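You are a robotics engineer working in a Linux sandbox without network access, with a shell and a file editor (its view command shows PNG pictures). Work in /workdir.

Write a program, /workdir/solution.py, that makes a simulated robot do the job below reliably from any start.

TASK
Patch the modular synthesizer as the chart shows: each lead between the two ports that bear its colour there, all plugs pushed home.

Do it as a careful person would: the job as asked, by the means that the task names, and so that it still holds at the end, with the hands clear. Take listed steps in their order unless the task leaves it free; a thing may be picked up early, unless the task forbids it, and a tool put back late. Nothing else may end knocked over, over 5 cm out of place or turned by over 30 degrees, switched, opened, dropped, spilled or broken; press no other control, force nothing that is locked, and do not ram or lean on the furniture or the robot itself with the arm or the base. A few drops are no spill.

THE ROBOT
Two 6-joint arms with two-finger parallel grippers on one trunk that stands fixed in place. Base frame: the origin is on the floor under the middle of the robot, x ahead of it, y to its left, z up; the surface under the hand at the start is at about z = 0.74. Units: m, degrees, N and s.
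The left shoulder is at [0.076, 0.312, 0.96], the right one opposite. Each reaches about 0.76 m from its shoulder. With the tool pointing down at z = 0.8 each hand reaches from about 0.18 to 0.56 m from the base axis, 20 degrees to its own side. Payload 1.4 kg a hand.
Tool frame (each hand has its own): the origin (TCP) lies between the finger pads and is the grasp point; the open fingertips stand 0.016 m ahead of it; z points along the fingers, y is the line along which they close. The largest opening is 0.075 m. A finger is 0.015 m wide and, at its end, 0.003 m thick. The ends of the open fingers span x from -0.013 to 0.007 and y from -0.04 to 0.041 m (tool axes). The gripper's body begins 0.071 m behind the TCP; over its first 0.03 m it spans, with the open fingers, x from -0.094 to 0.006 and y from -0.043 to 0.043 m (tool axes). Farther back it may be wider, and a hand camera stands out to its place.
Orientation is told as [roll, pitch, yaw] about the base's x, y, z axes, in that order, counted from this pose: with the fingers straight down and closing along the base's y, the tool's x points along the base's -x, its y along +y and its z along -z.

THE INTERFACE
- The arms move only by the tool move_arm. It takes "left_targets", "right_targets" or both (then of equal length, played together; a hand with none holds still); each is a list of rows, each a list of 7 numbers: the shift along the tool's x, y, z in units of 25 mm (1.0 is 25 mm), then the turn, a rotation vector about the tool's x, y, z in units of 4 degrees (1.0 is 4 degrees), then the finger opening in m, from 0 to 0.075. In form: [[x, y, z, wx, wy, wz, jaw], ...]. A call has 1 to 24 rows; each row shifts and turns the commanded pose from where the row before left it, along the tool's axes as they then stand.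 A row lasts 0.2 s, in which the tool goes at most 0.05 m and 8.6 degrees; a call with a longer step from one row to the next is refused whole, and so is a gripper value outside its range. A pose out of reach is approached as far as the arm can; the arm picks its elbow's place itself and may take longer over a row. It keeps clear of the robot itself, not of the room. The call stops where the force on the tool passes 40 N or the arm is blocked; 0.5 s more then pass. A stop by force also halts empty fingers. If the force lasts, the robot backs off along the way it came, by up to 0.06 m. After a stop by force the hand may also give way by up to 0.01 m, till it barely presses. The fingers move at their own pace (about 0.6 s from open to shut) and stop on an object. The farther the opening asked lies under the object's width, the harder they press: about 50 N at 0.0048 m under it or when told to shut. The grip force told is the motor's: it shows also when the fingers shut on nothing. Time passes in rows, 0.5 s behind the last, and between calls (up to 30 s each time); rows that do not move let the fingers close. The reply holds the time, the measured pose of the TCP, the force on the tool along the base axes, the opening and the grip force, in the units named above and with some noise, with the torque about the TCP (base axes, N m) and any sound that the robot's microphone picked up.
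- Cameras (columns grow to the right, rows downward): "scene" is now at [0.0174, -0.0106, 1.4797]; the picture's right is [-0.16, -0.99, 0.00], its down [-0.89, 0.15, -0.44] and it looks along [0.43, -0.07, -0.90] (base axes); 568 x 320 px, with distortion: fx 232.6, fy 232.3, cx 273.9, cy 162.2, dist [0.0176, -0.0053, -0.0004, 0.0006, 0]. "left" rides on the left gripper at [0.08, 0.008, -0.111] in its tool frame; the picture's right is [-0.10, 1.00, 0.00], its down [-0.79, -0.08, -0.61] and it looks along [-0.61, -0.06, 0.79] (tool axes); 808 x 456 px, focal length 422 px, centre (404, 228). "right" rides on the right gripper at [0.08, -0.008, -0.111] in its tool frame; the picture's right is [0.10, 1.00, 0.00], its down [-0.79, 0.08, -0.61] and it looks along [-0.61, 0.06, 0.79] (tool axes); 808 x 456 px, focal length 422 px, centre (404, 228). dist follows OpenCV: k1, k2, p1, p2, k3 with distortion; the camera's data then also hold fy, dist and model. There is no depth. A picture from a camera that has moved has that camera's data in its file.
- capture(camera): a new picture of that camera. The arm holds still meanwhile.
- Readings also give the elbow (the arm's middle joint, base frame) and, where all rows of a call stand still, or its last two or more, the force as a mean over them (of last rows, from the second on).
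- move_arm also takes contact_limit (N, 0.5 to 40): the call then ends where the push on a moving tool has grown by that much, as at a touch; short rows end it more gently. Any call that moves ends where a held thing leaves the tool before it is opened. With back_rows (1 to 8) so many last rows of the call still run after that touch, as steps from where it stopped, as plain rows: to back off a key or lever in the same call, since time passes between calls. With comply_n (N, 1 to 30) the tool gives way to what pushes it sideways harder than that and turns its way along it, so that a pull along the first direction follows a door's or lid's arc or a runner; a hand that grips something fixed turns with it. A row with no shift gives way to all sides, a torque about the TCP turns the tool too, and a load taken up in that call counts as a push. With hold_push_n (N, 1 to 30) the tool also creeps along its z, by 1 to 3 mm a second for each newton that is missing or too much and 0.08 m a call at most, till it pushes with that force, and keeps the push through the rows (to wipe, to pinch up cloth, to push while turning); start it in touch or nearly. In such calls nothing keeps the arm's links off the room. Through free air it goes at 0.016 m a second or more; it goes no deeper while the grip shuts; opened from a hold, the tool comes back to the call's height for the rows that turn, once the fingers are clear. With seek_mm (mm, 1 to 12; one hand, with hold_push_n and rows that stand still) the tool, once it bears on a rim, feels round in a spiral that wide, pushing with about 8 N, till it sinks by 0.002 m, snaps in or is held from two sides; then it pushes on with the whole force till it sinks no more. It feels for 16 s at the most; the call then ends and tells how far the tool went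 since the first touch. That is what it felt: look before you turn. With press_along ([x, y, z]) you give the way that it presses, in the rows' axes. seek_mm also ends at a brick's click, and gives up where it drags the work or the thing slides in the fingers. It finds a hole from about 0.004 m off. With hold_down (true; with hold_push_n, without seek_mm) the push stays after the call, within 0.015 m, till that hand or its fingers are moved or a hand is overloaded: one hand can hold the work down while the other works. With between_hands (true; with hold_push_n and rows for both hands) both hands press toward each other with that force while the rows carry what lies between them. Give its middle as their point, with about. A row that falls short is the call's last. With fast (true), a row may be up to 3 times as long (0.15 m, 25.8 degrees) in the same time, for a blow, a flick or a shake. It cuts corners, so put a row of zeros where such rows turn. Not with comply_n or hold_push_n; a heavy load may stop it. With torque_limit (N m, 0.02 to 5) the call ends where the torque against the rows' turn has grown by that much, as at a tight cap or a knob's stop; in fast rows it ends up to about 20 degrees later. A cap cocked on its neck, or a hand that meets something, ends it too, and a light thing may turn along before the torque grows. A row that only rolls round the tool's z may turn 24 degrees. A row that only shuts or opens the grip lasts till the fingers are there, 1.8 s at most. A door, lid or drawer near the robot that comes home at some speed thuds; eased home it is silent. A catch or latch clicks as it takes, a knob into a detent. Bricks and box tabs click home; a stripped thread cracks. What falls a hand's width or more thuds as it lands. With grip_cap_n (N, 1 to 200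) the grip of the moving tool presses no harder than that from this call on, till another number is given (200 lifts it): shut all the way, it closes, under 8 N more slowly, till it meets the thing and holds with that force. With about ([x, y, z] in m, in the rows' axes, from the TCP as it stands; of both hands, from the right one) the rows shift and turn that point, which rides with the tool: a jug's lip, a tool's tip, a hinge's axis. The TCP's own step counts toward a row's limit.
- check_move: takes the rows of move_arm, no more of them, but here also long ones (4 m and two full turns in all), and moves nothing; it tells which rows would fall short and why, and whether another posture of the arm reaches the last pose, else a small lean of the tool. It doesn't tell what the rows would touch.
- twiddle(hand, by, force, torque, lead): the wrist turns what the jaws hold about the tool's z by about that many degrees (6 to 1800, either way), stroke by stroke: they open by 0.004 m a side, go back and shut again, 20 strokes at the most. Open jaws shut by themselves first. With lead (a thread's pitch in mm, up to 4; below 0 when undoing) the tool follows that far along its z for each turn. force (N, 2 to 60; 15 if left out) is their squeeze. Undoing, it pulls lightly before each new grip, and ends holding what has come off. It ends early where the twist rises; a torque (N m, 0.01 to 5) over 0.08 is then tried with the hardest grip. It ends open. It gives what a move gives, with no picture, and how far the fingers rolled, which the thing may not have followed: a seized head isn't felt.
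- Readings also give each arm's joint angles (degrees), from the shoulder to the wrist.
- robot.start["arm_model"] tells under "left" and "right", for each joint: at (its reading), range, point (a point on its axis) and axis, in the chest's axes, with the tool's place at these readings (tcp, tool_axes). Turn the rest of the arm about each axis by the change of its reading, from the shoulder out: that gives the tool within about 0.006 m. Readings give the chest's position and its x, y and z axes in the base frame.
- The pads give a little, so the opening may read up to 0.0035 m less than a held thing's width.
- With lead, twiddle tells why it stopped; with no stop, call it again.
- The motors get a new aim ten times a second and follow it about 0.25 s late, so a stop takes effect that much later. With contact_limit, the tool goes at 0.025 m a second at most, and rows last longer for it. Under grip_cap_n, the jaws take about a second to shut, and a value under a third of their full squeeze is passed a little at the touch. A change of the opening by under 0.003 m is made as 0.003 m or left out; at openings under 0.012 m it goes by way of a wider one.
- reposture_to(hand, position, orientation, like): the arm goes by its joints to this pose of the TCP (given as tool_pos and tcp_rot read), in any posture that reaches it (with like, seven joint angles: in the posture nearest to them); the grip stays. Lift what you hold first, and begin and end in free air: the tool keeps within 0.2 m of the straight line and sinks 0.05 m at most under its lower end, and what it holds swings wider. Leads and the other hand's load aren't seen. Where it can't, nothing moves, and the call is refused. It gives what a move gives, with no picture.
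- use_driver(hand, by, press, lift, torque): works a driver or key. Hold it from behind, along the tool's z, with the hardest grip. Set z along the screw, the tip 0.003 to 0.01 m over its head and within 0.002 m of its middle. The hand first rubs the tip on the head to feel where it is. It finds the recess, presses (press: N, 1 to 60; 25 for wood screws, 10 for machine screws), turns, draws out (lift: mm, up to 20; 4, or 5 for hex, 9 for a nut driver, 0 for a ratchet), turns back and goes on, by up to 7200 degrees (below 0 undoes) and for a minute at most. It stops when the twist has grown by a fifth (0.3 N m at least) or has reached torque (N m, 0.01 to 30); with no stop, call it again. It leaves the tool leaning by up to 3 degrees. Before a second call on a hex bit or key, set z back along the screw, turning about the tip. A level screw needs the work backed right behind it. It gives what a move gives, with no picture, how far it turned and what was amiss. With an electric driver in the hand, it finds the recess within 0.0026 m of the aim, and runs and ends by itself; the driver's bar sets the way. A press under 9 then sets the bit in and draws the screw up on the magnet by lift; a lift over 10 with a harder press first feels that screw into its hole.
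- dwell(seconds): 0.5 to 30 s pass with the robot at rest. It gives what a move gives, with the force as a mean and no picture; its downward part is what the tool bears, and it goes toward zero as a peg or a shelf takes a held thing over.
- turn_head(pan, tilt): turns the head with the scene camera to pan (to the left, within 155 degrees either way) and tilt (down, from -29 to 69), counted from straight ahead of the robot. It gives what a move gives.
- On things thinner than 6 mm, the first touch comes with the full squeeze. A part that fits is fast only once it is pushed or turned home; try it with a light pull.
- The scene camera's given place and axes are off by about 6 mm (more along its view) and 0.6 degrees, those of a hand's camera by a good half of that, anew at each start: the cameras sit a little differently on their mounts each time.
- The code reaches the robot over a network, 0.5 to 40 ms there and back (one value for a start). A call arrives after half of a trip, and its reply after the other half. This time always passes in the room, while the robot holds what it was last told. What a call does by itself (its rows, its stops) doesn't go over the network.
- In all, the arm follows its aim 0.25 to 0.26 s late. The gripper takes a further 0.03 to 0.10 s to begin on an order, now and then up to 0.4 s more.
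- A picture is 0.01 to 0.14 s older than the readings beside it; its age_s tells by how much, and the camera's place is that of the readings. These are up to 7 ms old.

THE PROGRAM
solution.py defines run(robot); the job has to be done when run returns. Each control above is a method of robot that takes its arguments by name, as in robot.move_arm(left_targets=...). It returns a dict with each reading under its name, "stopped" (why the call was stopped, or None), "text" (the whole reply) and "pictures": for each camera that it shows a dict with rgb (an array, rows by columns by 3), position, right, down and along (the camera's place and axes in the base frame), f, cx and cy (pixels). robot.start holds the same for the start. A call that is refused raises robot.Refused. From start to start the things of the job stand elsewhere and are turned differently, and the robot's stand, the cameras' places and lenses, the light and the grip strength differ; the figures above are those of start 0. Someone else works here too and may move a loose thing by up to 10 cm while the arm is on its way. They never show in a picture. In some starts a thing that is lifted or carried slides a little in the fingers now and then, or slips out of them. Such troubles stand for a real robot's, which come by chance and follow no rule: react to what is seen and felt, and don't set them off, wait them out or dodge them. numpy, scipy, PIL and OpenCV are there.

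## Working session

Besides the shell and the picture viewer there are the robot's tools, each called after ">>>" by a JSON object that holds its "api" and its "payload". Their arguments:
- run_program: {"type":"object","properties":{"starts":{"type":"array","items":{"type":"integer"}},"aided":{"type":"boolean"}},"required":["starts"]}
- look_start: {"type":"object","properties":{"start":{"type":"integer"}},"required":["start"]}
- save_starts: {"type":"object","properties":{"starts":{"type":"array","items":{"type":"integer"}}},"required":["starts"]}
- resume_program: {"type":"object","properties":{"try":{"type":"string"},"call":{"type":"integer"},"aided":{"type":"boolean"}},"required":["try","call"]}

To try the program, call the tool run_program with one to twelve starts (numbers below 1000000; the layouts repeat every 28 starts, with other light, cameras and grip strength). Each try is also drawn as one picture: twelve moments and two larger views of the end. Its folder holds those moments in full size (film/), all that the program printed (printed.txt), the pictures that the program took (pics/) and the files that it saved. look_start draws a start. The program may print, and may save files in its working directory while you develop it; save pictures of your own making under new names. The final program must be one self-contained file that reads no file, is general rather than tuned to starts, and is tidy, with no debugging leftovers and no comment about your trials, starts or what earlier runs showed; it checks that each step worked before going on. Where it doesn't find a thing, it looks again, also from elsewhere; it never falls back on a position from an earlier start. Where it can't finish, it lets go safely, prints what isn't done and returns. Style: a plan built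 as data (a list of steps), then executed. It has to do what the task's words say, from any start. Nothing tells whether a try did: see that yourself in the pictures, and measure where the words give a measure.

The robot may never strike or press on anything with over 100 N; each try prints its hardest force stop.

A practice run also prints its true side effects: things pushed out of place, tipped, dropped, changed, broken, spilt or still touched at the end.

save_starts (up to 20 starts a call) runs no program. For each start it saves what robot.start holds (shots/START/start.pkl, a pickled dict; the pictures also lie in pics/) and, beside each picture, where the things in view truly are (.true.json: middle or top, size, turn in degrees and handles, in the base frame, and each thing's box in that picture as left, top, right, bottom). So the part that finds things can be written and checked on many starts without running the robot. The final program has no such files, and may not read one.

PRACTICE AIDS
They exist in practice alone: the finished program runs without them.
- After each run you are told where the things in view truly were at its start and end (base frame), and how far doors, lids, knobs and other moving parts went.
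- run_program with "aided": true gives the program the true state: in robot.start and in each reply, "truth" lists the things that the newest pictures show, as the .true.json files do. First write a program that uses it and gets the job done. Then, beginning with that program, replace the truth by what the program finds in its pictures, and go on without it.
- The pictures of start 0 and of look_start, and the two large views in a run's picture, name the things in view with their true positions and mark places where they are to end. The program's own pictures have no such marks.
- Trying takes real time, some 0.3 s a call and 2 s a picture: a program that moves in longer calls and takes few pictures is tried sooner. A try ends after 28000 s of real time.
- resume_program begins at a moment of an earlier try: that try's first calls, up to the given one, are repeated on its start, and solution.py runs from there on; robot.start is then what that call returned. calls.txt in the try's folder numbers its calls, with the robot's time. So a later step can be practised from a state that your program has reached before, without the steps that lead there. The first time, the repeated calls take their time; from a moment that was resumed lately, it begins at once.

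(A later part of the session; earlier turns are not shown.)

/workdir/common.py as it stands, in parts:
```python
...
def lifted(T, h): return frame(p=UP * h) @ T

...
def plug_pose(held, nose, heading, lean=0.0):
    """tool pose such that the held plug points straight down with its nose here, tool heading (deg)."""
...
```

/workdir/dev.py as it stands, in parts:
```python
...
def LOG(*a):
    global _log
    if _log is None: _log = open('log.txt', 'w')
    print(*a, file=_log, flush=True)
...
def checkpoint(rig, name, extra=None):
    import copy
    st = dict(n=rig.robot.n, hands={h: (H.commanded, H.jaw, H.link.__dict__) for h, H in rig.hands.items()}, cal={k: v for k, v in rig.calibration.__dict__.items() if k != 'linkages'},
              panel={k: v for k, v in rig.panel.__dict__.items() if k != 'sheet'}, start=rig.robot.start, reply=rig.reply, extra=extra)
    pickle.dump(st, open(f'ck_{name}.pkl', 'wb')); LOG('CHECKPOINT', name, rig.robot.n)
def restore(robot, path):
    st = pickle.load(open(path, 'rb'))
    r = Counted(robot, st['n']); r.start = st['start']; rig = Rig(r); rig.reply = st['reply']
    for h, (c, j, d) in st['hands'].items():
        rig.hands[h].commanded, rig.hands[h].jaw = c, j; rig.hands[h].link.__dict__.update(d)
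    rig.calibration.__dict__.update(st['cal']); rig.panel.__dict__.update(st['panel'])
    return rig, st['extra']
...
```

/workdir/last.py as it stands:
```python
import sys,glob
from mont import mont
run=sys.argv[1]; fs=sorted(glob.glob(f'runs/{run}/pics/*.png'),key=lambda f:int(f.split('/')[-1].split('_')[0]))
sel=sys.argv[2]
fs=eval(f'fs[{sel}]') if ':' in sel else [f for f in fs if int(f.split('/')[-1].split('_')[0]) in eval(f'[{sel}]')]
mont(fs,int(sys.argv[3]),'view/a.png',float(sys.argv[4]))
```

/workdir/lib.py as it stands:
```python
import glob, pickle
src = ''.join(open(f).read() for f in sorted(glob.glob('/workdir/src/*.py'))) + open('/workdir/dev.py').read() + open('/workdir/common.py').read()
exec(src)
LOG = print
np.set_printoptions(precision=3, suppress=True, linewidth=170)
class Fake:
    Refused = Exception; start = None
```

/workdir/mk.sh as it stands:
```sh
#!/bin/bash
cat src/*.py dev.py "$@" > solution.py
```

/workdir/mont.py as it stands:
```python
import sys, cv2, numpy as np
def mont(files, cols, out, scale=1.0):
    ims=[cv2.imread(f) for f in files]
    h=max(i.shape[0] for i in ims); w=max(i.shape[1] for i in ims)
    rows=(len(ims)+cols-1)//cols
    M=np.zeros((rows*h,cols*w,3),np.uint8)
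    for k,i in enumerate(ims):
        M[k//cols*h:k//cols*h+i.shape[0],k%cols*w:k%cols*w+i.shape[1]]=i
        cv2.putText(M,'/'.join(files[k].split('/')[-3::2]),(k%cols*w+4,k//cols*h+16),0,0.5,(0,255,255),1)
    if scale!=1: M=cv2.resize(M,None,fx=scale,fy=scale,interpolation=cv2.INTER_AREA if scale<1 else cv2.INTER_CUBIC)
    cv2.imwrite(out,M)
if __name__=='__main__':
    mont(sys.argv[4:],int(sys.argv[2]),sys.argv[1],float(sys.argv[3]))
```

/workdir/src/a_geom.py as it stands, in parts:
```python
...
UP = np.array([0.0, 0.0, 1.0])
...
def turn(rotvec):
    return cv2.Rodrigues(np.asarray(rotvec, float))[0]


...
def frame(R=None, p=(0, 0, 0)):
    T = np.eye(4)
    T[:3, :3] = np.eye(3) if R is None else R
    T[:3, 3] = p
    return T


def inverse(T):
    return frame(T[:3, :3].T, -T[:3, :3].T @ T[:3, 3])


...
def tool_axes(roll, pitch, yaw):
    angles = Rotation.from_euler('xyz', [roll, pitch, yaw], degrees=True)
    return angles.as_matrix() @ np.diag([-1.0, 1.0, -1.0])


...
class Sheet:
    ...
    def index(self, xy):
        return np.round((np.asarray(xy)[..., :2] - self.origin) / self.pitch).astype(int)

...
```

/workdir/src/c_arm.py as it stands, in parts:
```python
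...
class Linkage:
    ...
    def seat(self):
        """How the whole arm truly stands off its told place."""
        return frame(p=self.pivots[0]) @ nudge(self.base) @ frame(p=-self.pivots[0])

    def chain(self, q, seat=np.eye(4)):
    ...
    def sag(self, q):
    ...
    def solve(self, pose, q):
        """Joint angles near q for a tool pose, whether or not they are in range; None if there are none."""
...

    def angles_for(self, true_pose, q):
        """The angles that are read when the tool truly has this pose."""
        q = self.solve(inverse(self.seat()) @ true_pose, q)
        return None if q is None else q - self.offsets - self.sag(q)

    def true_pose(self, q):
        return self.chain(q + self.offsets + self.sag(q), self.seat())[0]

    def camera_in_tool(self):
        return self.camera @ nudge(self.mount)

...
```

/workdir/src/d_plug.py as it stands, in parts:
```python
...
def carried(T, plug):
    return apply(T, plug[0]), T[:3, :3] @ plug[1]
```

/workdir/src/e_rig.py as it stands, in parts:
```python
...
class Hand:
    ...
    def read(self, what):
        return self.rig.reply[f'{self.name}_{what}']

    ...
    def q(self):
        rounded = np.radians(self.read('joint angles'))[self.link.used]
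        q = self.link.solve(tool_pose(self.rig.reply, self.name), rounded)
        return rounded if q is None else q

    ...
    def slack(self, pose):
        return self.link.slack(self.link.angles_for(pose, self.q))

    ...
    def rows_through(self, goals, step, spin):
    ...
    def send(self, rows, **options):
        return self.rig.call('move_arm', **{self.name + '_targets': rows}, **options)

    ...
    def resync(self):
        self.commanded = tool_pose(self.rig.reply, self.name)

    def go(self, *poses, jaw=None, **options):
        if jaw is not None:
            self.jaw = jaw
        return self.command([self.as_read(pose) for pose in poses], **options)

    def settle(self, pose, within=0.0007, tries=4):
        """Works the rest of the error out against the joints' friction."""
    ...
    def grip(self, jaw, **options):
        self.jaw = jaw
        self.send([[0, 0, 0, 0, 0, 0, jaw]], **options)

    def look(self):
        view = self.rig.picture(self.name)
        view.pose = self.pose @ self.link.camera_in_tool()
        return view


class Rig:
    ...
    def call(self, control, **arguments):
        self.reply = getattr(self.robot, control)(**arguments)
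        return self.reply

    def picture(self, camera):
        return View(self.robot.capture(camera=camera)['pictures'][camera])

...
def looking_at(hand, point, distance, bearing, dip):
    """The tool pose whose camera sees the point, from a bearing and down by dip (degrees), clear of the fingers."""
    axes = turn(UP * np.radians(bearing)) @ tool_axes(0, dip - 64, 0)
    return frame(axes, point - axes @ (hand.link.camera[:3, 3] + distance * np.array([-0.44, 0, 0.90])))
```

View /workdir/view/a.png

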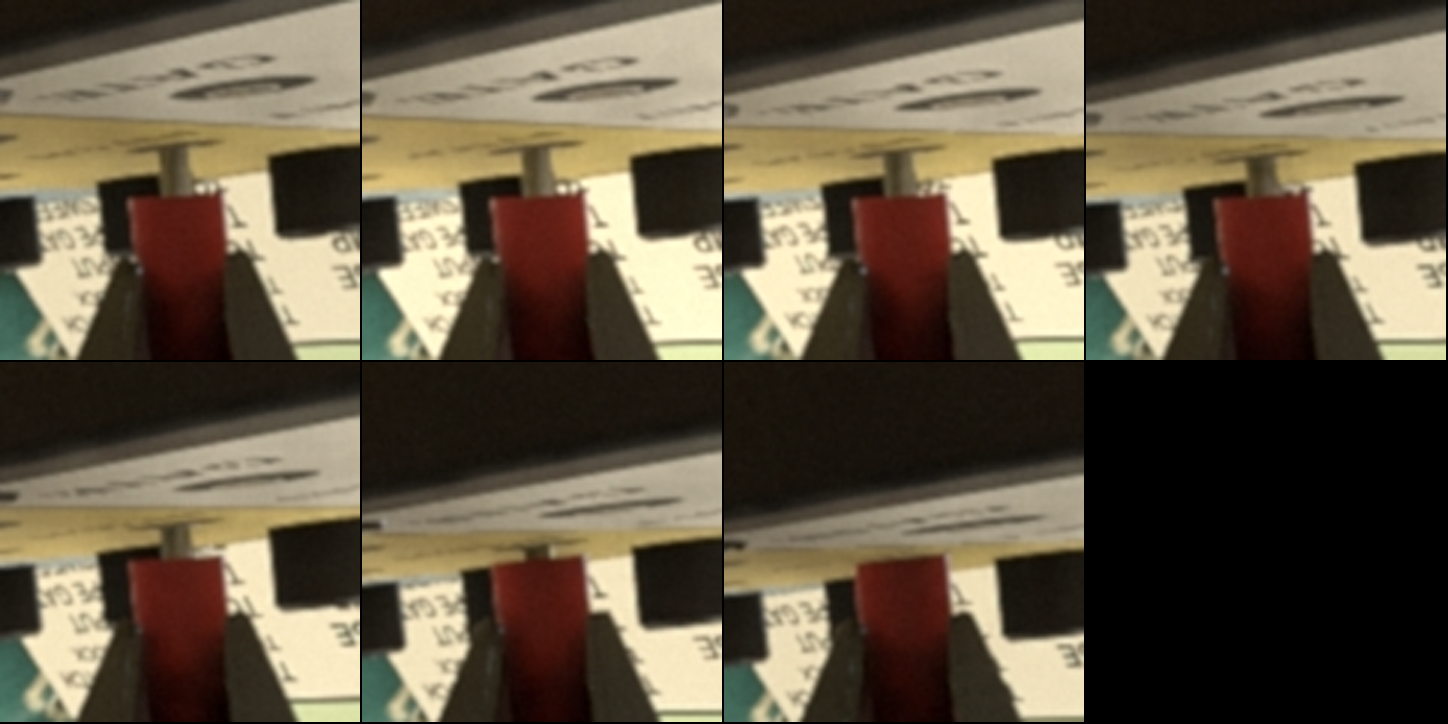

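```bash
cd /workdir && cat > exp3.py <<'EOF'

def run(robot):
    rig, (held, port, G) = restore(robot, '/workdir/runs/010_start0/ck_in.pkl')
    L, R = rig.hands['left'], rig.hands['right']
    np.set_printoptions(precision=2, suppress=True, linewidth=170)
    q0 = L.q
    def show(tag, qc, r):
        tool, piv, ax = L.link.chain(L.q); J = np.vstack([np.cross(ax, tool[:3, 3] - piv).T, ax.T])
        tau = J.T @ np.r_[r['left_ft_force'], r['left_torque']]
        LOG('  >', tag, 'q-q0', np.degrees(L.q - q0), 'dq', np.degrees(L.q - qc), 'tau', tau, 'F', r['left_ft_force'], np.round((carried(L.pose, held)[0] - port) * 1000, 1), 'SNAP' if 'snap' in r['text'] else '')
    for j, a in [(3, 0), (3, 3), (3, 6), (3, 9), (3, 12), (3, 6), (3, 0), (4, 3), (4, -3), (4, 0), (0, 1), (0, -1), (0, 0), (1, .5), (1, -.5), (1, 0), (2, .5), (2, -.5), (2, 0)]:
        qc = q0.copy(); qc[j] += np.radians(a)
        goal = L.link.chain(qc)[0]
        r = L.send(L.rows_through([goal], 0.006, 1.5)); L.commanded = goal; show((j, a), qc, r)
        if r['stopped']: L.resync()
        show('   1s', qc, rig.call('dwell', seconds=1)); show('   3s', qc, rig.call('dwell', seconds=2))
        if (j, a) == (3, 12): q0 = L.q
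    L.look()
EOF
./mk.sh common.py exp3.py
```

```text
(no output)
```

>>> {"api": "resume_program", "payload": {"try": "010_start0", "call": 71}}

```text
start 0: the program ran to its end; ended at 172 s after 58 calls; force stops 0; side effects: red patch b is still touched; picture: runs/013_start0/film.png
truly, at the start (base frame, m): red patch lead middle [0.325, 0.353, 0.751]; red plug middle [0.306, 0.256, 0.754], turned 31.0 degrees; red plug middle [0.344, 0.256, 0.754], turned 89.0 degrees; orange patch lead middle [0.398, 0.353, 0.751]; orange plug middle [0.378, 0.256, 0.754], turned 38.0 degrees; orange plug middle [0.416, 0.256, 0.754], turned 161.0 degrees; yellow patch lead middle [0.36, -0.352, 0.751]; yellow plug middle [0.34, -0.256, 0.754], turned 92.0 degrees; yellow plug middle [0.378, -0.256, 0.754], turned 144.0 degrees; green patch lead middle [0.43, -0.352, 0.751]; green plug middle [0.41, -0.255, 0.754], turned 165.0 degrees; green plug middle [0.448, -0.255, 0.754], turned 21.0 degrees; blue patch lead middle [0.254, 0.353, 0.751]; blue plug middle [0.234, 0.256, 0.754], turned 37.0 degrees; blue plug middle [0.272, 0.256, 0.754], turned 50.0 degrees; purple patch lead middle [0.22, -0.353, 0.751]
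truly, at the end (base frame, m): red patch lead middle [0.43, 0.122, 0.829]; red plug middle [0.368, 0.074, 0.805], turned 145.0 degrees; orange patch lead middle [0.398, 0.353, 0.751]; yellow patch lead middle [0.36, -0.352, 0.751]; yellow plug middle [0.34, -0.256, 0.754], turned 92.0 degrees; yellow plug middle [0.378, -0.256, 0.754], turned 144.0 degrees; blue patch lead middle [0.254, 0.353, 0.751]; blue plug middle [0.272, 0.256, 0.754], turned 114.0 degrees; purple patch lead middle [0.22, -0.353, 0.751]; purple plug middle [0.2, -0.257, 0.754], turned 92.0 degrees; purple plug middle [0.238, -0.257, 0.754], turned 144.0 degrees; white patch lead middle [0.29, -0.353, 0.751]; white plug middle [0.27, -0.256, 0.754], turned 165.0 degrees; white plug middle [0.308, -0.256, 0.754], turned 21.0 degrees; modular synthesizer middle [0.363, -0.002, 0.77], turned -96.0 degrees; short lead board middle [0.325, 0.32, 0.744], turned -90.0 degrees
```

```bash
cd /workdir && grep "  >\|stopped" runs/013_start0/log.txt | grep -v "   1s" | cut -c1-230
```

```text
  > (3, 0) q-q0 [ 0.03  0.06  0.04 -0.09  0.03  0.01] dq [ 0.03  0.06  0.04 -0.09  0.03  0.01] tau [-0.13 -0.41  1.62  0.27  0.07 -0.06] F [-5.0, 4.6, 4.0] [ 1.5 -2.1  7.2] 
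  >    3s q-q0 [ 0.03 -0.01 -0.02  0.13  0.02  0.02] dq [ 0.03 -0.01 -0.02  0.13  0.02  0.02] tau [ 0.1  -0.33  1.63  0.3  -0.03 -0.04] F [-5.3, 4.0, 3.7] [ 1.5 -2.   7. ] 
  > (3, 3) q-q0 [ 0.01 -0.21 -0.22  0.92 -0.01  0.08] dq [ 0.01 -0.21 -0.22 -2.08 -0.01  0.08] tau [ 0.15 -1.55  0.89 -0.33 -0.03 -0.  ] F [-6.0, 4.3, 7.4] [ 1.1 -1.8  6.4] 
  >    3s q-q0 [ 0.01 -0.31 -0.28  1.19 -0.02  0.08] dq [ 0.01 -0.31 -0.28 -1.81 -0.02  0.08] tau [ 0.04 -1.45  0.69 -0.35  0.01  0.01] F [-5.1, 3.9, 6.7] [ 1.  -1.8  6.4] 
  > (3, 6) q-q0 [ 0.03 -0.4  -0.41  1.71 -0.02  0.15] dq [ 0.03 -0.4  -0.41 -4.29 -0.02  0.15] tau [ 0.11 -2.53 -0.88 -1.12 -0.01  0.03] F [-3.2, 2.1, 8.9] [ 0.6 -1.7  5.7] 
  >    3s q-q0 [ 0.03 -0.37 -0.41  1.67 -0.02  0.15] dq [ 0.03 -0.37 -0.41 -4.33 -0.02  0.15] tau [-0.01 -2.34 -0.78 -1.05  0.04  0.03] F [-2.9, 2.3, 8.1] [ 0.6 -1.7  5.7] 
  > (3, 9) q-q0 [ 0.03 -0.37 -0.41  1.67 -0.02  0.15] dq [ 0.03 -0.37 -0.41 -7.33 -0.02  0.15] tau [-0.08 -1.99 -0.29 -0.8   0.05 -0.01] F [-3.3, 3.0, 7.4] [ 0.6 -1.7  5.7] 
  >    3s q-q0 [ 0.03 -0.37 -0.41  1.67 -0.02  0.15] dq [ 0.03 -0.37 -0.41 -7.33 -0.02  0.15] tau [-0.36 -2.16 -0.84 -1.02  0.18 -0.04] F [-1.7, 2.7, 7.2] [ 0.6 -1.7  5.7] 
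  > (3, 12) q-q0 [ 0.03 -0.37 -0.41  1.67 -0.02  0.15] dq [  0.03  -0.37  -0.41 -10.33  -0.02   0.15] tau [-0.09 -2.73 -1.55 -1.39  0.09  0.  ] F [-1.5, 1.4, 8.6] [ 0.6 -1.7  5.7] 
  >    3s q-q0 [ 0.03 -0.37 -0.41  1.67 -0.02  0.15] dq [  0.03  -0.37  -0.41 -10.33  -0.02   0.15] tau [-0.2  -2.22 -0.77 -1.02  0.1  -0.02] F [-2.3, 2.6, 7.6] [ 0.6 -1.7  5.7] 
  > (3, 6) q-q0 [-0.11 -0.18 -0.16  0.14 -0.06 -0.19] dq [-0.11 -0.18 -0.16 -5.86 -0.06 -0.19] tau [-0.08 -0.61  1.83  0.25  0.06 -0.06] F [-6.2, 5.3, 4.9] [ 2.  -1.9  7.1] 
  >    3s q-q0 [-0.07 -0.27 -0.25  0.42  0.06 -0.13] dq [-0.07 -0.27 -0.25 -5.58  0.06 -0.13] tau [-0.01 -0.61  1.86  0.28  0.06 -0.01] F [-6.5, 5.1, 5.1] [ 2.  -1.8  7. ] 
  > (3, 0) q-q0 [-0.16  0.08  0.03 -0.91  0.11 -0.25] dq [-0.16  0.08  0.03 -0.91  0.11 -0.25] tau [-0.31 -0.67  2.58  0.49  0.21 -0.08] F [-8.0, 7.3, 6.8] [ 3.4 -1.9  8.2] 
  >    3s q-q0 [-0.17  0.07 -0.02 -0.84  0.1  -0.25] dq [-0.17  0.07 -0.02 -0.84  0.1  -0.25] tau [-0.33  0.12  3.54  1.01  0.25 -0.07] F [-9.0, 8.0, 4.9] [ 3.6 -2.   8.3] 
  > (4, 3) q-q0 [-0.02  0.17  0.19 -1.32  1.34  0.27] dq [-0.02  0.17  0.19 -1.32 -1.66  0.27] tau [ 0.03  0.73  2.65  1.02 -0.04 -0.  ] F [-5.6, 4.5, 1.4] [4.7 0.3 8.5] 
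  >    3s q-q0 [ 0.05  0.17  0.19 -1.31  1.5   0.3 ] dq [ 0.05  0.17  0.19 -1.31 -1.5   0.3 ] tau [ 0.41  0.88  2.54  1.02 -0.2   0.04] F [-5.7, 3.2, 0.4] [4.8 0.4 8.5] 
  > (4, -3) q-q0 [-0.02  0.02  0.18 -1.32 -0.25 -0.25] dq [-0.02  0.02  0.18 -1.32  2.75 -0.25] tau [-1.08  2.02  3.9   1.74  0.54 -0.13] F [-4.7, 7.2, -2.5] [ 2.3 -3.7  9.2] 
  >    3s q-q0 [ 0.01  0.04  0.15 -1.3  -0.2  -0.32] dq [ 0.01  0.04  0.15 -1.3   2.8  -0.32] tau [-0.88  1.27  2.8   1.21  0.44 -0.15] F [-3.5, 5.7, -0.9] [ 2.4 -3.8  9.2] 
  > (4, 0) q-q0 [-0.06  0.18  0.17 -1.44  0.21 -0.22] dq [-0.06  0.18  0.17 -1.44  0.21 -0.22] tau [-0.5   1.05  3.74  1.36  0.3  -0.09] F [-7.3, 7.3, 1.3] [ 3.4 -2.4  8.9] 
  >    3s q-q0 [-0.13  0.19  0.14 -1.43  0.05 -0.25] dq [-0.13  0.19  0.14 -1.43  0.05 -0.25] tau [ 0.1   1.07  3.61  1.33 -0.01  0.  ] F [-7.9, 5.8, 1.0] [ 3.5 -2.5  8.9] 
  > (0, 1) q-q0 [ 0.74  0.13  0.1  -1.3   1.41 -0.22] dq [-0.26  0.13  0.1  -1.3   1.41 -0.22] tau [-1.18  1.67  3.54  1.51  0.55 -0.11] F [-4.2, 7.3, -1.6] [ 2.7 -3.5  9. ] 
  >    3s q-q0 [ 0.68  0.13  0.11 -1.31  1.27 -0.28] dq [-0.32  0.13  0.11 -1.31  1.27 -0.28] tau [-0.8   1.28  3.18  1.28  0.41 -0.1 ] F [-4.7, 6.4, -0.6] [ 2.7 -3.5  9. ] 
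  > (0, -1) q-q0 [-1.    0.21  0.17 -1.41 -0.62  0.15] dq [-0.    0.21  0.17 -1.41 -0.62  0.15] tau [ 0.19  0.99  3.8   1.37 -0.07  0.  ] F [-8.7, 6.1, 1.7] [5.1 0.2 8.5] 
  >    3s q-q0 [-1.02  0.21  0.18 -1.41 -0.64  0.18] dq [-0.02  0.21  0.18 -1.41 -0.64  0.18] tau [ 0.73  1.24  3.93  1.49 -0.28  0.05] F [-9.5, 4.8, 0.9] [5.1 0.2 8.5] 
  > (0, 0) q-q0 [-0.26  0.27  0.1  -1.38 -0.    0.25] dq [-0.26  0.27  0.1  -1.38 -0.    0.25] tau [-0.24  0.1   2.38  0.72  0.1  -0.02] F [-5.8, 5.5, 3.5] [ 3.6 -2.2  8.4] 
  >    3s q-q0 [-0.26  0.27  0.1  -1.38 -0.    0.25] dq [-0.26  0.27  0.1  -1.38 -0.    0.25] tau [-0.14  0.18  2.48  0.77  0.11  0.01] F [-6.2, 5.2, 3.3] [ 3.6 -2.2  8.4] 
  > (1, 0.5) q-q0 [-0.11  0.38  0.1  -1.48  0.15  0.23] dq [-0.11 -0.12  0.1  -1.48  0.15  0.23] tau [-0.29 -1.06  2.52  0.37  0.19 -0.02] F [-8.6, 7.7, 8.5] [ 3.3 -2.6  8. ] 
  >    3s q-q0 [-0.08  0.38  0.11 -1.49  0.19  0.2 ] dq [-0.08 -0.12  0.11 -1.49  0.19  0.2 ] tau [-0.51 -0.91  2.17  0.3   0.28 -0.05] F [-7.0, 7.2, 7.2] [ 3.2 -2.6  8. ] 
  > (1, -0.5) q-q0 [-0.3  -0.2   0.07 -0.87  0.08  0.19] dq [-0.3   0.3   0.07 -0.87  0.08  0.19] tau [-0.15 -0.    0.89  0.3   0.12 -0.04] F [-2.2, 2.1, 1.7] [ 3.9 -1.8  9.6] 
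  >    3s q-q0 [-0.34 -0.18  0.1  -0.93 -0.05  0.13] dq [-0.34  0.32  0.1  -0.93 -0.05  0.13] tau [0.11 0.83 1.69 0.8  0.01 0.  ] F [-3.1, 1.8, -0.5] [ 3.7 -1.8  9.5] 
  > (1, 0) q-q0 [-0.14  0.08  0.11 -1.19  0.14  0.18] dq [-0.14  0.08  0.11 -1.19  0.14  0.18] tau [-0.37  0.04  1.83  0.57  0.19 -0.07] F [-4.2, 4.6, 3.0] [ 3.3 -2.4  8.8] 
  >    3s q-q0 [-0.12  0.05  0.09 -1.14  0.16  0.18] dq [-0.12  0.05  0.09 -1.14  0.16  0.18] tau [-0.31 -0.2   1.74  0.44  0.14 -0.  ] F [-4.6, 4.7, 3.7] [ 3.3 -2.5  8.9] 
  > (2, 0.5) q-q0 [-0.13  0.33  0.44 -2.17  0.15  0.19] dq [-0.13  0.33 -0.06 -2.17  0.15  0.19] tau [-0.17  2.44  2.92  1.62  0.11 -0.01] F [-2.7, 2.5, -5.6] [ 3.2 -2.4  9.2] 
  >    3s q-q0 [-0.13  0.33  0.44 -2.17  0.15  0.19] dq [-0.13  0.33 -0.06 -2.17  0.15  0.19] tau [ 0.19  1.69  2.33  1.21 -0.07  0.03] F [-3.2, 1.8, -3.4] [ 3.2 -2.4  9.2] 
  > (2, -0.5) q-q0 [-0.1  -0.07 -0.12 -0.81  0.19  0.11] dq [-0.1  -0.07  0.38 -0.81  0.19  0.11] tau [-0.4   0.42  5.04  1.51  0.25 -0.03] F [-12.4, 11.0, 5.8] [ 4.  -3.   9.5] 
  >    3s q-q0 [-0.1  -0.04 -0.12 -0.84  0.19  0.11] dq [-0.1  -0.04  0.38 -0.84  0.19  0.11] tau [-0.49  0.6   4.79  1.5   0.26 -0.05] F [-11.1, 10.4, 4.7] [ 4.  -3.   9.4] 
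  > (2, 0) q-q0 [-0.12  0.1   0.06 -1.16  0.17  0.1 ] dq [-0.12  0.1   0.06 -1.16  0.17  0.1 ] tau [-0.15 -1.04  2.37  0.34  0.15 -0.01] F [-8.5, 7.0, 8.2] [ 3.5 -2.5  8.8] 
  >    3s q-q0 [-0.12  0.2   0.12 -1.42  0.18  0.09] dq [-0.12  0.2   0.12 -1.42  0.18  0.09] tau [-0.13 -0.6   2.56  0.51  0.12  0.01] F [-8.1, 6.7, 6.5] [ 3.6 -2.5  8.9] 
```

```bash
cd /workdir && cat > exp3.py <<'EOF'

def grasp_of(theta, depth, at=(0.001, 0, 0.010)):
    w = np.array([np.sin(np.radians(theta)), 0, np.cos(np.radians(theta))])
    return np.array(at) + w * depth, w

def run(robot):
    rig, (held, port, G) = restore(robot, '/workdir/runs/010_start0/ck_in.pkl')
    L, R = rig.hands['left'], rig.hands['right']
    R.go(looking_at(R, port + UP * 0.03, 0.32, 55, 35))
    nose = carried(L.pose, held)[0]; nose[:2] = port[:2]
    L.grip(0.019); R.look(); L.look()
    path = [plug_pose(grasp_of(t, 0.014), nose, -35) for t in (50, 42, 34, 25)]
    L.go(*path, spin=4); L.settle(path[-1], tries=2); R.look(); L.look()
    L.grip(0); R.look(); L.look()
    held = grasp_of(25, 0.014)
    r = L.send([[0, 0, 0, 0, 0, 0, 0]] * 10, hold_push_n=18, press_along=[float(x) for x in held[1]])
    L.resync(); LOG('nose-port', np.round((carried(L.pose, held)[0] - port) * 1000, 1)); R.look(); L.look()
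    L.grip(0.019); L.go(L.pose @ frame(p=(0, 0, -0.03)));  R.look(); L.look(); L.go(L.pose @ frame(p=(0, 0, -0.05))); R.look(); L.look()
EOF
./mk.sh common.py exp3.py
```

```text
(no output)
```

>>> {"api": "resume_program", "payload": {"try": "010_start0", "call": 71}}

```text
start 0: the program ran to its end; ended at 89 s after 21 calls; force stops 0; side effects: none; picture: runs/014_start0/film.png
truly, at the start (base frame, m): red patch lead middle [0.325, 0.353, 0.751]; red plug middle [0.306, 0.256, 0.754], turned 31.0 degrees; red plug middle [0.344, 0.256, 0.754], turned 89.0 degrees; orange patch lead middle [0.398, 0.353, 0.751]; orange plug middle [0.378, 0.256, 0.754], turned 38.0 degrees; orange plug middle [0.416, 0.256, 0.754], turned 161.0 degrees; yellow patch lead middle [0.36, -0.352, 0.751]; yellow plug middle [0.34, -0.256, 0.754], turned 92.0 degrees; yellow plug middle [0.378, -0.256, 0.754], turned 144.0 degrees; green patch lead middle [0.43, -0.352, 0.751]; green plug middle [0.41, -0.255, 0.754], turned 165.0 degrees; green plug middle [0.448, -0.255, 0.754], turned 21.0 degrees; blue patch lead middle [0.254, 0.353, 0.751]; blue plug middle [0.234, 0.256, 0.754], turned 37.0 degrees; blue plug middle [0.272, 0.256, 0.754], turned 50.0 degrees; purple patch lead middle [0.22, -0.353, 0.751]
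truly, at the end (base frame, m): red patch lead middle [0.433, 0.115, 0.818]; red plug middle [0.377, 0.214, 0.76], turned 78.0 degrees; red plug middle [0.367, 0.075, 0.799], turned 141.0 degrees; orange patch lead middle [0.398, 0.353, 0.751]; orange plug middle [0.378, 0.256, 0.754], turned 125.0 degrees; orange plug middle [0.416, 0.256, 0.754], turned 166.0 degrees; yellow patch lead middle [0.36, -0.352, 0.751]; yellow plug middle [0.34, -0.256, 0.754], turned 92.0 degrees; yellow plug middle [0.378, -0.256, 0.754], turned 144.0 degrees; green patch lead middle [0.43, -0.352, 0.751]; green plug middle [0.41, -0.255, 0.754], turned 165.0 degrees; green plug middle [0.448, -0.255, 0.754], turned 21.0 degrees; blue patch lead middle [0.254, 0.353, 0.751]; blue plug middle [0.234, 0.256, 0.754], turned 122.0 degrees; blue plug middle [0.272, 0.256, 0.754], turned 115.0 degrees; purple patch lead middle [0.22, -0.353, 0.751]
```

```bash
cd /workdir && grep -v capture runs/014_start0/log.txt | cut -c1-330; python last.py 014_start0 -12: 4 0.48
```

```text
#72 move_arm right t=77.5 3  [0.2782, -0.0308, 0.9436] F [1.5, 2.0, 0.2] w 0.075 0.0  
#73 move_arm left t=78.6 1  [0.3507, 0.0714, 0.8265] F [-1.8, 1.7, 2.9] w 0.0196 0.0  
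#76 move_arm left t=81.4 11  [0.36, 0.0644, 0.8228] F [-2.7, 1.6, 1.0] w 0.0196 0.2  
   settle [ 1.7 -0.2  2.1] 0.54
#77 move_arm left t=82.1 1  [0.362, 0.0642, 0.8244] F [-3.1, 1.4, -0.3] w 0.0196 0.0  
   settle [-0.3 -0.   0.5] 0.42
#80 move_arm left t=83.1 1  [0.3631, 0.065, 0.8249] F [-2.7, 1.9, 1.0] w 0.0096 50.4  
#83 move_arm left t=85.7 10 {'hold_push_n': 18, 'press_along': [0.42261826174069944, 0.0, 0.9063077870366499]} [0.3624, 0.0646, 0.817] F [-4.4, 3.2, 18.2] w 0.0096 49.9  ['heard: snap']
nose-port [ 0.3  1.  -0.7]
#86 move_arm left t=86.7 1  [0.3618, 0.0647, 0.8125] F [-1.2, -0.3, 6.3] w 0.0196 0.1  
#87 move_arm left t=87.5 1  [0.3537, 0.0715, 0.8344] F [-1.7, 1.3, -0.7] w 0.0196 0.1  
#90 move_arm left t=88.5 2  [0.3392, 0.0832, 0.8748] F [2.9, -2.1, -0.5] w 0.0196 0.0  
```

View /workdir/view/a.png

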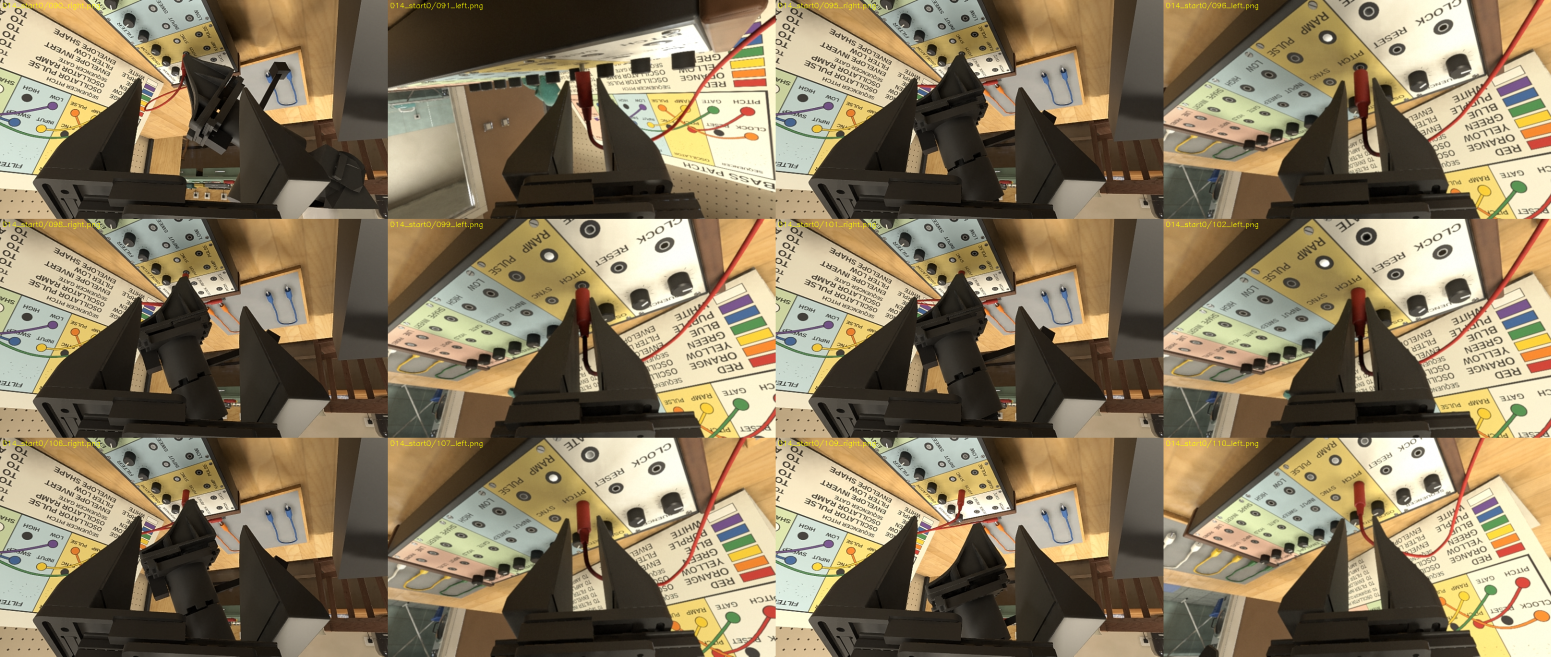

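```bash
cd /workdir && cat > t14.py <<'EOF'
from lib import *
rig,(c,d,T)=restore(Fake(),'runs/009_start0/ck_lifted.pkl')
L,R=rig.hands['left'],rig.hands['right']
print(L.link.pivots, L.link.axes, L.link.tool)
print('straight lift', [(h,round(L.slack(lifted(T,h)))) for h in (.15,.2,.25,.3,.35,.4)])
for p in [(0.3,0.1),(0.3,0.2),(0.35,0.05)]:
  for z in (1.02,1.08,1.15,1.2):
    print(p,z,[(pit,yaw,round(L.slack(frame(tool_axes(0,pit,yaw),(*p,z))))) for pit in (0,-20,-40) for yaw in (-40,)], 'rolled',
      [(pit,roll,round(L.slack(frame(tool_axes(0,pit,-30)@turn(UP*np.radians(roll)),(*p,z))))) for pit in (-30,-60) for roll in (-90,90)])
EOF
python t14.py
```

```text
[[0.06  0.3   0.919]
 [0.076 0.312 0.96 ]
 [0.09  0.323 1.223]
 [0.288 0.475 1.263]
 [0.319 0.499 1.189]
 [0.288 0.475 1.154]] [[ 0.     0.    -1.   ]
 [-0.609  0.793  0.   ]
 [-0.609  0.793  0.   ]
 [-0.609  0.793  0.   ]
 [ 0.793  0.609  0.004]
 [ 0.002 -0.008  1.   ]] [[-1.    -0.004 -0.002  0.244]
 [-0.004  1.     0.008  0.476]
 [ 0.002  0.008 -1.     1.023]
 [ 0.     0.     0.     1.   ]]
straight lift [(0.15, 29), (0.2, 18), (0.25, 6), (0.3, -5), (0.35, -17), (0.4, -90)]
(0.3, 0.1) 1.02 [(0, -40, 3), (-20, -40, 26), (-40, -40, 50)] rolled [(-30, -90, 26), (-30, 90, -90), (-60, -90, 25), (-60, 90, -90)]
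(0.3, 0.1) 1.08 [(0, -40, -14), (-20, -40, 12), (-40, -40, 37)] rolled [(-30, -90, 26), (-30, 90, -90), (-60, -90, 26), (-60, 90, -90)]
(0.3, 0.1) 1.15 [(0, -40, -90), (-20, -40, -10), (-40, -40, 21)] rolled [(-30, -90, 12), (-30, 90, -90), (-60, -90, 26), (-60, 90, -90)]
(0.3, 0.1) 1.2 [(0, -40, -90), (-20, -40, -90), (-40, -40, 6)] rolled [(-30, -90, -2), (-30, 90, -90), (-60, -90, 26), (-60, 90, -90)]
(0.3, 0.2) 1.02 [(0, -40, 6), (-20, -40, 24), (-40, -40, 43)] rolled [(-30, -90, 35), (-30, 90, -90), (-60, -90, 26), (-60, 90, -90)]
(0.3, 0.2) 1.08 [(0, -40, -9), (-20, -40, 10), (-40, -40, 30)] rolled [(-30, -90, 22), (-30, 90, -90), (-60, -90, 40), (-60, 90, -90)]
(0.3, 0.2) 1.15 [(0, -40, -90), (-20, -40, -8), (-40, -40, 15)] rolled [(-30, -90, 7), (-30, 90, -90), (-60, -90, 43), (-60, 90, -90)]
(0.3, 0.2) 1.2 [(0, -40, -90), (-20, -40, -90), (-40, -40, 2)] rolled [(-30, -90, -6), (-30, 90, -90), (-60, -90, 34), (-60, 90, -90)]
(0.35, 0.05) 1.02 [(0, -40, -9), (-20, -40, 24), (-40, -40, 53)] rolled [(-30, -90, 23), (-30, 90, -90), (-60, -90, 23), (-60, 90, -90)]
(0.35, 0.05) 1.08 [(0, -40, -90), (-20, -40, 8), (-40, -40, 39)] rolled [(-30, -90, 23), (-30, 90, -90), (-60, -90, 23), (-60, 90, -90)]
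(0.35, 0.05) 1.15 [(0, -40, -90), (-20, -40, -90), (-40, -40, 21)] rolled [(-30, -90, 12), (-30, 90, -90), (-60, -90, 24), (-60, 90, -90)]
(0.35, 0.05) 1.2 [(0, -40, -90), (-20, -40, -90), (-40, -40, 0)] rolled [(-30, -90, -6), (-30, 90, -90), (-60, -90, 24), (-60, 90, -90)]
```

```bash
cd /workdir && python - <<'EOF'
import re
s=open('src/c_arm.py').read()
old=s[s.index("    def angles_for"):s.index("    def true_pose")]
new='''    def angles_for(self, true_pose, q):
        """The angles that are read when the tool truly has this pose."""
        pose = inverse(self.seat()) @ true_pose
        for seed in (q, *(np.r_[q[:5], roll] for roll in (0, -1.5, 1.5))):
            found = self.solve(pose, seed)
            if found is not None:
                return found - self.offsets - self.sag(found)
        return None

'''
open('src/c_arm.py','w').write(s.replace(old,new))
EOF
python t14.py | tail -12 | cut -d'r' -f2-
cat > exp4.py <<'EOF'

def truth(r, word='red plug'):
    return [(t.get('middle'), ) for t in r.get('truth', []) if word in str(t.get('name', t))]

def run(robot):
    rig, (c, d, T) = restore(robot, '/workdir/runs/009_start0/ck_lifted.pkl')
    L, R = rig.hands['left'], rig.hands['right']
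    R.go(frame(tool_axes(0, -40, 70), (0.27, -0.12, 0.93)))
    def P(pit, yaw, roll, p): return frame(tool_axes(0, pit, yaw) @ turn(UP * np.radians(roll)), p)
    L.go(lifted(T, 0.22), P(-40, -30, -60, (0.32, 0.28, 1.12)))
    R.look(); rig.picture('scene')
    L.go(P(-55, -30, 0, (0.32, 0.2, 1.18))); R.look(); rig.picture('scene')
    L.go(P(-60, -30, 90, (0.33, 0.12, 1.18)))
    for k in range(6):
        r = rig.robot.capture(camera='right'); LOG(truth(r) if k else r.get('truth'))
        rig.call('dwell', seconds=0.6)
    rig.picture('scene'); L.look()
    checkpoint(rig, 'hang', (c, d, T))
EOF
./mk.sh common.py exp4.py
```

```text
olled [(-30, -90, 26), (-30, 90, 40), (-60, -90, 25), (-60, 90, 31)]
olled [(-30, -90, 26), (-30, 90, 26), (-60, -90, 26), (-60, 90, 44)]
olled [(-30, -90, 12), (-30, 90, 10), (-60, -90, 26), (-60, 90, 45)]
olled [(-30, -90, -2), (-30, 90, -5), (-60, -90, 26), (-60, 90, 41)]
olled [(-30, -90, 35), (-30, 90, 31), (-60, -90, 26), (-60, 90, 23)]
olled [(-30, -90, 22), (-30, 90, 23), (-60, -90, 40), (-60, 90, 31)]
olled [(-30, -90, 7), (-30, 90, 8), (-60, -90, 43), (-60, 90, 31)]
olled [(-30, -90, -6), (-30, 90, -4), (-60, -90, 34), (-60, 90, 31)]
olled [(-30, -90, 23), (-30, 90, 42), (-60, -90, 23), (-60, 90, 41)]
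olled [(-30, -90, 23), (-30, 90, 28), (-60, -90, 23), (-60, 90, 43)]
olled [(-30, -90, 12), (-30, 90, 9), (-60, -90, 24), (-60, 90, 43)]
olled [(-30, -90, -6), (-30, 90, -90), (-60, -90, 24), (-60, 90, 43)]
```

>>> {"api": "resume_program", "payload": {"try": "009_start0", "call": 49, "aided": true}}

```text
start 0: the program ran to its end; ended at 74 s after 22 calls; force stops 0; side effects: red patch b is still touched; picture: runs/015_start0/film.png
truly, at the start (base frame, m): red patch lead middle [0.325, 0.353, 0.751]; red plug middle [0.306, 0.256, 0.754], turned 31.0 degrees; red plug middle [0.344, 0.256, 0.754], turned 89.0 degrees; orange patch lead middle [0.398, 0.353, 0.751]; orange plug middle [0.378, 0.256, 0.754], turned 38.0 degrees; orange plug middle [0.416, 0.256, 0.754], turned 161.0 degrees; yellow patch lead middle [0.36, -0.352, 0.751]; yellow plug middle [0.34, -0.256, 0.754], turned 92.0 degrees; yellow plug middle [0.378, -0.256, 0.754], turned 144.0 degrees; green patch lead middle [0.43, -0.352, 0.751]; green plug middle [0.41, -0.255, 0.754], turned 165.0 degrees; green plug middle [0.448, -0.255, 0.754], turned 21.0 degrees; blue patch lead middle [0.254, 0.353, 0.751]; blue plug middle [0.234, 0.256, 0.754], turned 37.0 degrees; blue plug middle [0.272, 0.256, 0.754], turned 50.0 degrees; purple patch lead middle [0.22, -0.353, 0.751]
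truly, at the end (base frame, m): red patch lead middle [0.332, 0.065, 1.055]; red plug middle [0.351, 0.065, 0.889], turned -67.0 degrees; red plug middle [0.351, 0.109, 1.165], turned 113.0 degrees; orange patch lead middle [0.398, 0.353, 0.751]; orange plug middle [0.378, 0.256, 0.754], turned 123.0 degrees; orange plug middle [0.416, 0.256, 0.754], turned 166.0 degrees; yellow patch lead middle [0.36, -0.352, 0.751]; yellow plug middle [0.34, -0.256, 0.754], turned 92.0 degrees; yellow plug middle [0.378, -0.256, 0.754], turned 144.0 degrees; green patch lead middle [0.43, -0.352, 0.751]; green plug middle [0.41, -0.255, 0.754], turned 165.0 degrees; green plug middle [0.448, -0.255, 0.754], turned 21.0 degrees; blue patch lead middle [0.254, 0.353, 0.751]; blue plug middle [0.234, 0.256, 0.754], turned 120.0 degrees; blue plug middle [0.272, 0.256, 0.754], turned 115.0 degrees; purple patch lead middle [0.22, -0.353, 0.751]
```

```bash
cd /workdir && grep -v capture runs/015_start0/log.txt | cut -c1-430; python last.py 015_start0 -12: 4 0.48
```

```text
#50 move_arm right t=58.1 5  [0.2729, -0.1198, 0.9328] F [2.2, 1.2, 0.5] w 0.075 0.1  
#51 move_arm left t=61.6 15  [0.3313, 0.2795, 1.1202] F [-0.1, 0.2, -0.7] w 0.0095 49.7  
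#54 move_arm left t=64.0 9  [0.3285, 0.1935, 1.1863] F [-0.5, 0.1, -0.8] w 0.0095 49.8  
#57 move_arm left t=67.2 13  [0.3336, 0.1127, 1.1886] F [2.1, -0.6, 2.2] w 0.0095 49.9  
[{'name': 'red patch lead', 'centre': [0.341, 0.08, 1.058], 'corners': [[0.367, 0.108, 0.92], [0.367, 0.108, 0.92], [0.319, 0.083, 1.175], [0.33, 0.063, 1.073]], 'top_z': 1.175}, {'name': 'red plug', 'centre': [0.368, 0.114, 0.898], 'size': [0.011, 0.011, 0.05], 'yaw': -51.0, 'tilt': 16, 'foot_top_z': [0.871, 0.924]}, {'name': 'red plug', 'centre': [0.351, 0.109, 1.165], 'size': [0.011, 0.011, 0.05], 'yaw': 113.0, 'tilt': 74, 
#59 dwell right t=68.3 0 {'seconds': 0.6} [0.2726, -0.1199, 0.9326] F [0.9, 0.7, 0.5] w 0.075 0.1  
[(None,), (None,)]
#61 dwell right t=69.4 0 {'seconds': 0.6} [0.2726, -0.1199, 0.9326] F [1.5, 0.8, 0.3] w 0.075 0.1  
[(None,), (None,)]
#63 dwell right t=70.6 0 {'seconds': 0.6} [0.2726, -0.1199, 0.9326] F [0.2, 0.2, 0.1] w 0.075 0.0  
[(None,), (None,)]
#65 dwell right t=71.7 0 {'seconds': 0.6} [0.2726, -0.1199, 0.9326] F [1.5, 0.2, -0.1] w 0.075 0.0  
[(None,), (None,)]
#67 dwell right t=72.8 0 {'seconds': 0.6} [0.2726, -0.1199, 0.9326] F [1.3, 0.5, -0.8] w 0.075 0.1  
[(None,), (None,)]
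#69 dwell right t=74.0 0 {'seconds': 0.6} [0.2726, -0.1199, 0.9326] F [0.2, 0.4, 0.1] w 0.075 0.1  
CHECKPOINT hang 71
```

View /workdir/view/a.png

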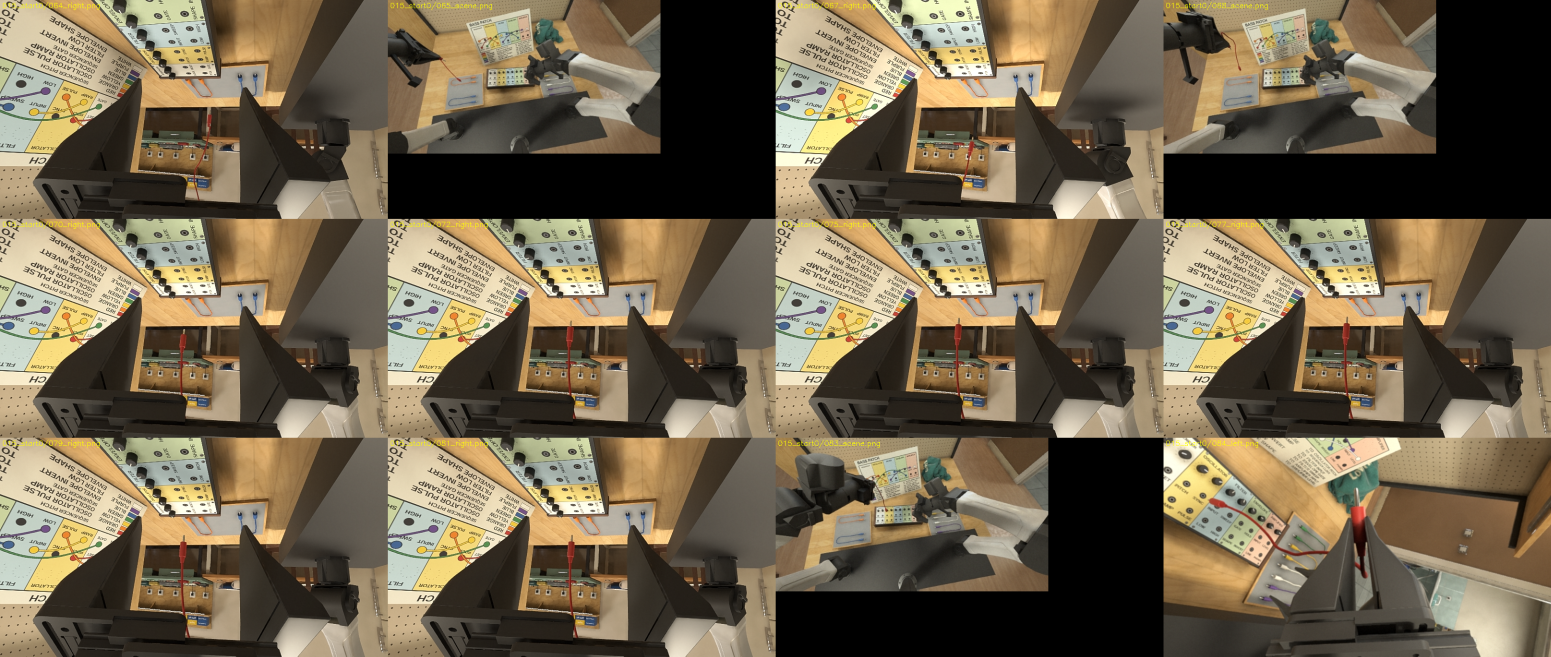

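```bash
cd /workdir && cat > exp4.py <<'EOF'

def truth(r, word='red plug'):
    return [(t['centre'], t['tilt']) for t in r.get('truth', []) if word in t['name']][:1]

def run(robot):
    r = robot.start; t0 = r['time']
    for k in range(26):
        c = robot.capture(camera='right'); LOG(round(r['time'] - t0, 1), truth(c), truth(r))
        r = robot.dwell(seconds=0.5 if k % 4 != 3 else 2.0)
EOF
./mk.sh common.py exp4.py
```

```text
(no output)
```

>>> {"api": "resume_program", "payload": {"try": "015_start0", "call": 57, "aided": true}}

```text
start 0: the program ran to its end; ended at 103 s after 52 calls; force stops 0; side effects: red patch b is still touched; picture: runs/016_start0/film.png
truly, at the start (base frame, m): red patch lead middle [0.325, 0.353, 0.751]; red plug middle [0.306, 0.256, 0.754], turned 31.0 degrees; red plug middle [0.344, 0.256, 0.754], turned 89.0 degrees; orange patch lead middle [0.398, 0.353, 0.751]; orange plug middle [0.378, 0.256, 0.754], turned 38.0 degrees; orange plug middle [0.416, 0.256, 0.754], turned 161.0 degrees; yellow patch lead middle [0.36, -0.352, 0.751]; yellow plug middle [0.34, -0.256, 0.754], turned 92.0 degrees; yellow plug middle [0.378, -0.256, 0.754], turned 144.0 degrees; green patch lead middle [0.43, -0.352, 0.751]; green plug middle [0.41, -0.255, 0.754], turned 165.0 degrees; green plug middle [0.448, -0.255, 0.754], turned 21.0 degrees; blue patch lead middle [0.254, 0.353, 0.751]; blue plug middle [0.234, 0.256, 0.754], turned 37.0 degrees; blue plug middle [0.272, 0.256, 0.754], turned 50.0 degrees; purple patch lead middle [0.22, -0.353, 0.751]
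truly, at the end (base frame, m): red patch lead middle [0.331, 0.065, 1.055]; red plug middle [0.35, 0.066, 0.888], turned -66.0 degrees; red plug middle [0.351, 0.108, 1.164], turned 112.0 degrees; orange patch lead middle [0.398, 0.353, 0.751]; orange plug middle [0.378, 0.256, 0.754], turned 123.0 degrees; orange plug middle [0.416, 0.256, 0.754], turned 166.0 degrees; yellow patch lead middle [0.36, -0.352, 0.751]; yellow plug middle [0.34, -0.256, 0.754], turned 92.0 degrees; blue patch lead middle [0.254, 0.353, 0.751]; blue plug middle [0.234, 0.256, 0.754], turned 120.0 degrees; blue plug middle [0.272, 0.256, 0.754], turned 115.0 degrees; purple patch lead middle [0.22, -0.353, 0.751]; purple plug middle [0.2, -0.257, 0.754], turned 92.0 degrees; purple plug middle [0.238, -0.257, 0.754], turned 144.0 degrees; white patch lead middle [0.29, -0.353, 0.751]; white plug middle [0.27, -0.256, 0.754], turned 165.0 degrees
```

```bash
cd /workdir && cut -c1-130 runs/016_start0/log.txt
```

```text
0.0 [([0.369, 0.115, 0.897], 16)] [([0.369, 0.115, 0.897], 16)]
1.0 [([0.36, 0.085, 0.891], 8)] [([0.36, 0.085, 0.891], 8)]
2.0 [([0.355, 0.073, 0.89], 5)] [([0.355, 0.073, 0.89], 5)]
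3.1 [([0.353, 0.069, 0.889], 4)] [([0.353, 0.069, 0.889], 4)]
5.6 [([0.351, 0.066, 0.889], 3)] [([0.351, 0.066, 0.889], 3)]
6.7 [([0.351, 0.066, 0.889], 3)] [([0.351, 0.066, 0.889], 3)]
7.7 [([0.351, 0.066, 0.888], 3)] [([0.351, 0.066, 0.888], 3)]
8.7 [([0.35, 0.066, 0.888], 3)] [([0.35, 0.066, 0.888], 3)]
11.3 [([0.35, 0.066, 0.888], 3)] [([0.35, 0.066, 0.888], 3)]
12.3 [([0.35, 0.066, 0.888], 3)] [([0.35, 0.066, 0.888], 3)]
13.4 [([0.35, 0.066, 0.888], 3)] [([0.35, 0.066, 0.888], 3)]
14.4 [([0.35, 0.066, 0.888], 3)] [([0.35, 0.066, 0.888], 3)]
17.0 [([0.35, 0.066, 0.888], 3)] [([0.35, 0.066, 0.888], 3)]
18.0 [([0.35, 0.066, 0.888], 3)] [([0.35, 0.066, 0.888], 3)]
19.0 [([0.35, 0.066, 0.888], 3)] [([0.35, 0.066, 0.888], 3)]
20.1 [([0.35, 0.066, 0.888], 3)] [([0.35, 0.066, 0.888], 3)]
22.6 [([0.35, 0.066, 0.888], 3)] [([0.35, 0.066, 0.888], 3)]
23.7 [([0.35, 0.066, 0.888], 3)] [([0.35, 0.066, 0.888], 3)]
24.7 [([0.35, 0.066, 0.888], 3)] [([0.35, 0.066, 0.888], 3)]
25.7 [([0.35, 0.066, 0.888], 3)] [([0.35, 0.066, 0.888], 3)]
28.3 [([0.35, 0.066, 0.888], 3)] [([0.35, 0.066, 0.888], 3)]
29.3 [([0.35, 0.066, 0.888], 3)] [([0.35, 0.066, 0.888], 3)]
30.4 [([0.35, 0.066, 0.888], 3)] [([0.35, 0.066, 0.888], 3)]
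31.4 [([0.35, 0.066, 0.888], 3)] [([0.35, 0.066, 0.888], 3)]
33.9 [([0.35, 0.066, 0.888], 3)] [([0.35, 0.066, 0.888], 3)]
35.0 [([0.35, 0.066, 0.888], 3)] [([0.35, 0.066, 0.888], 3)]
```

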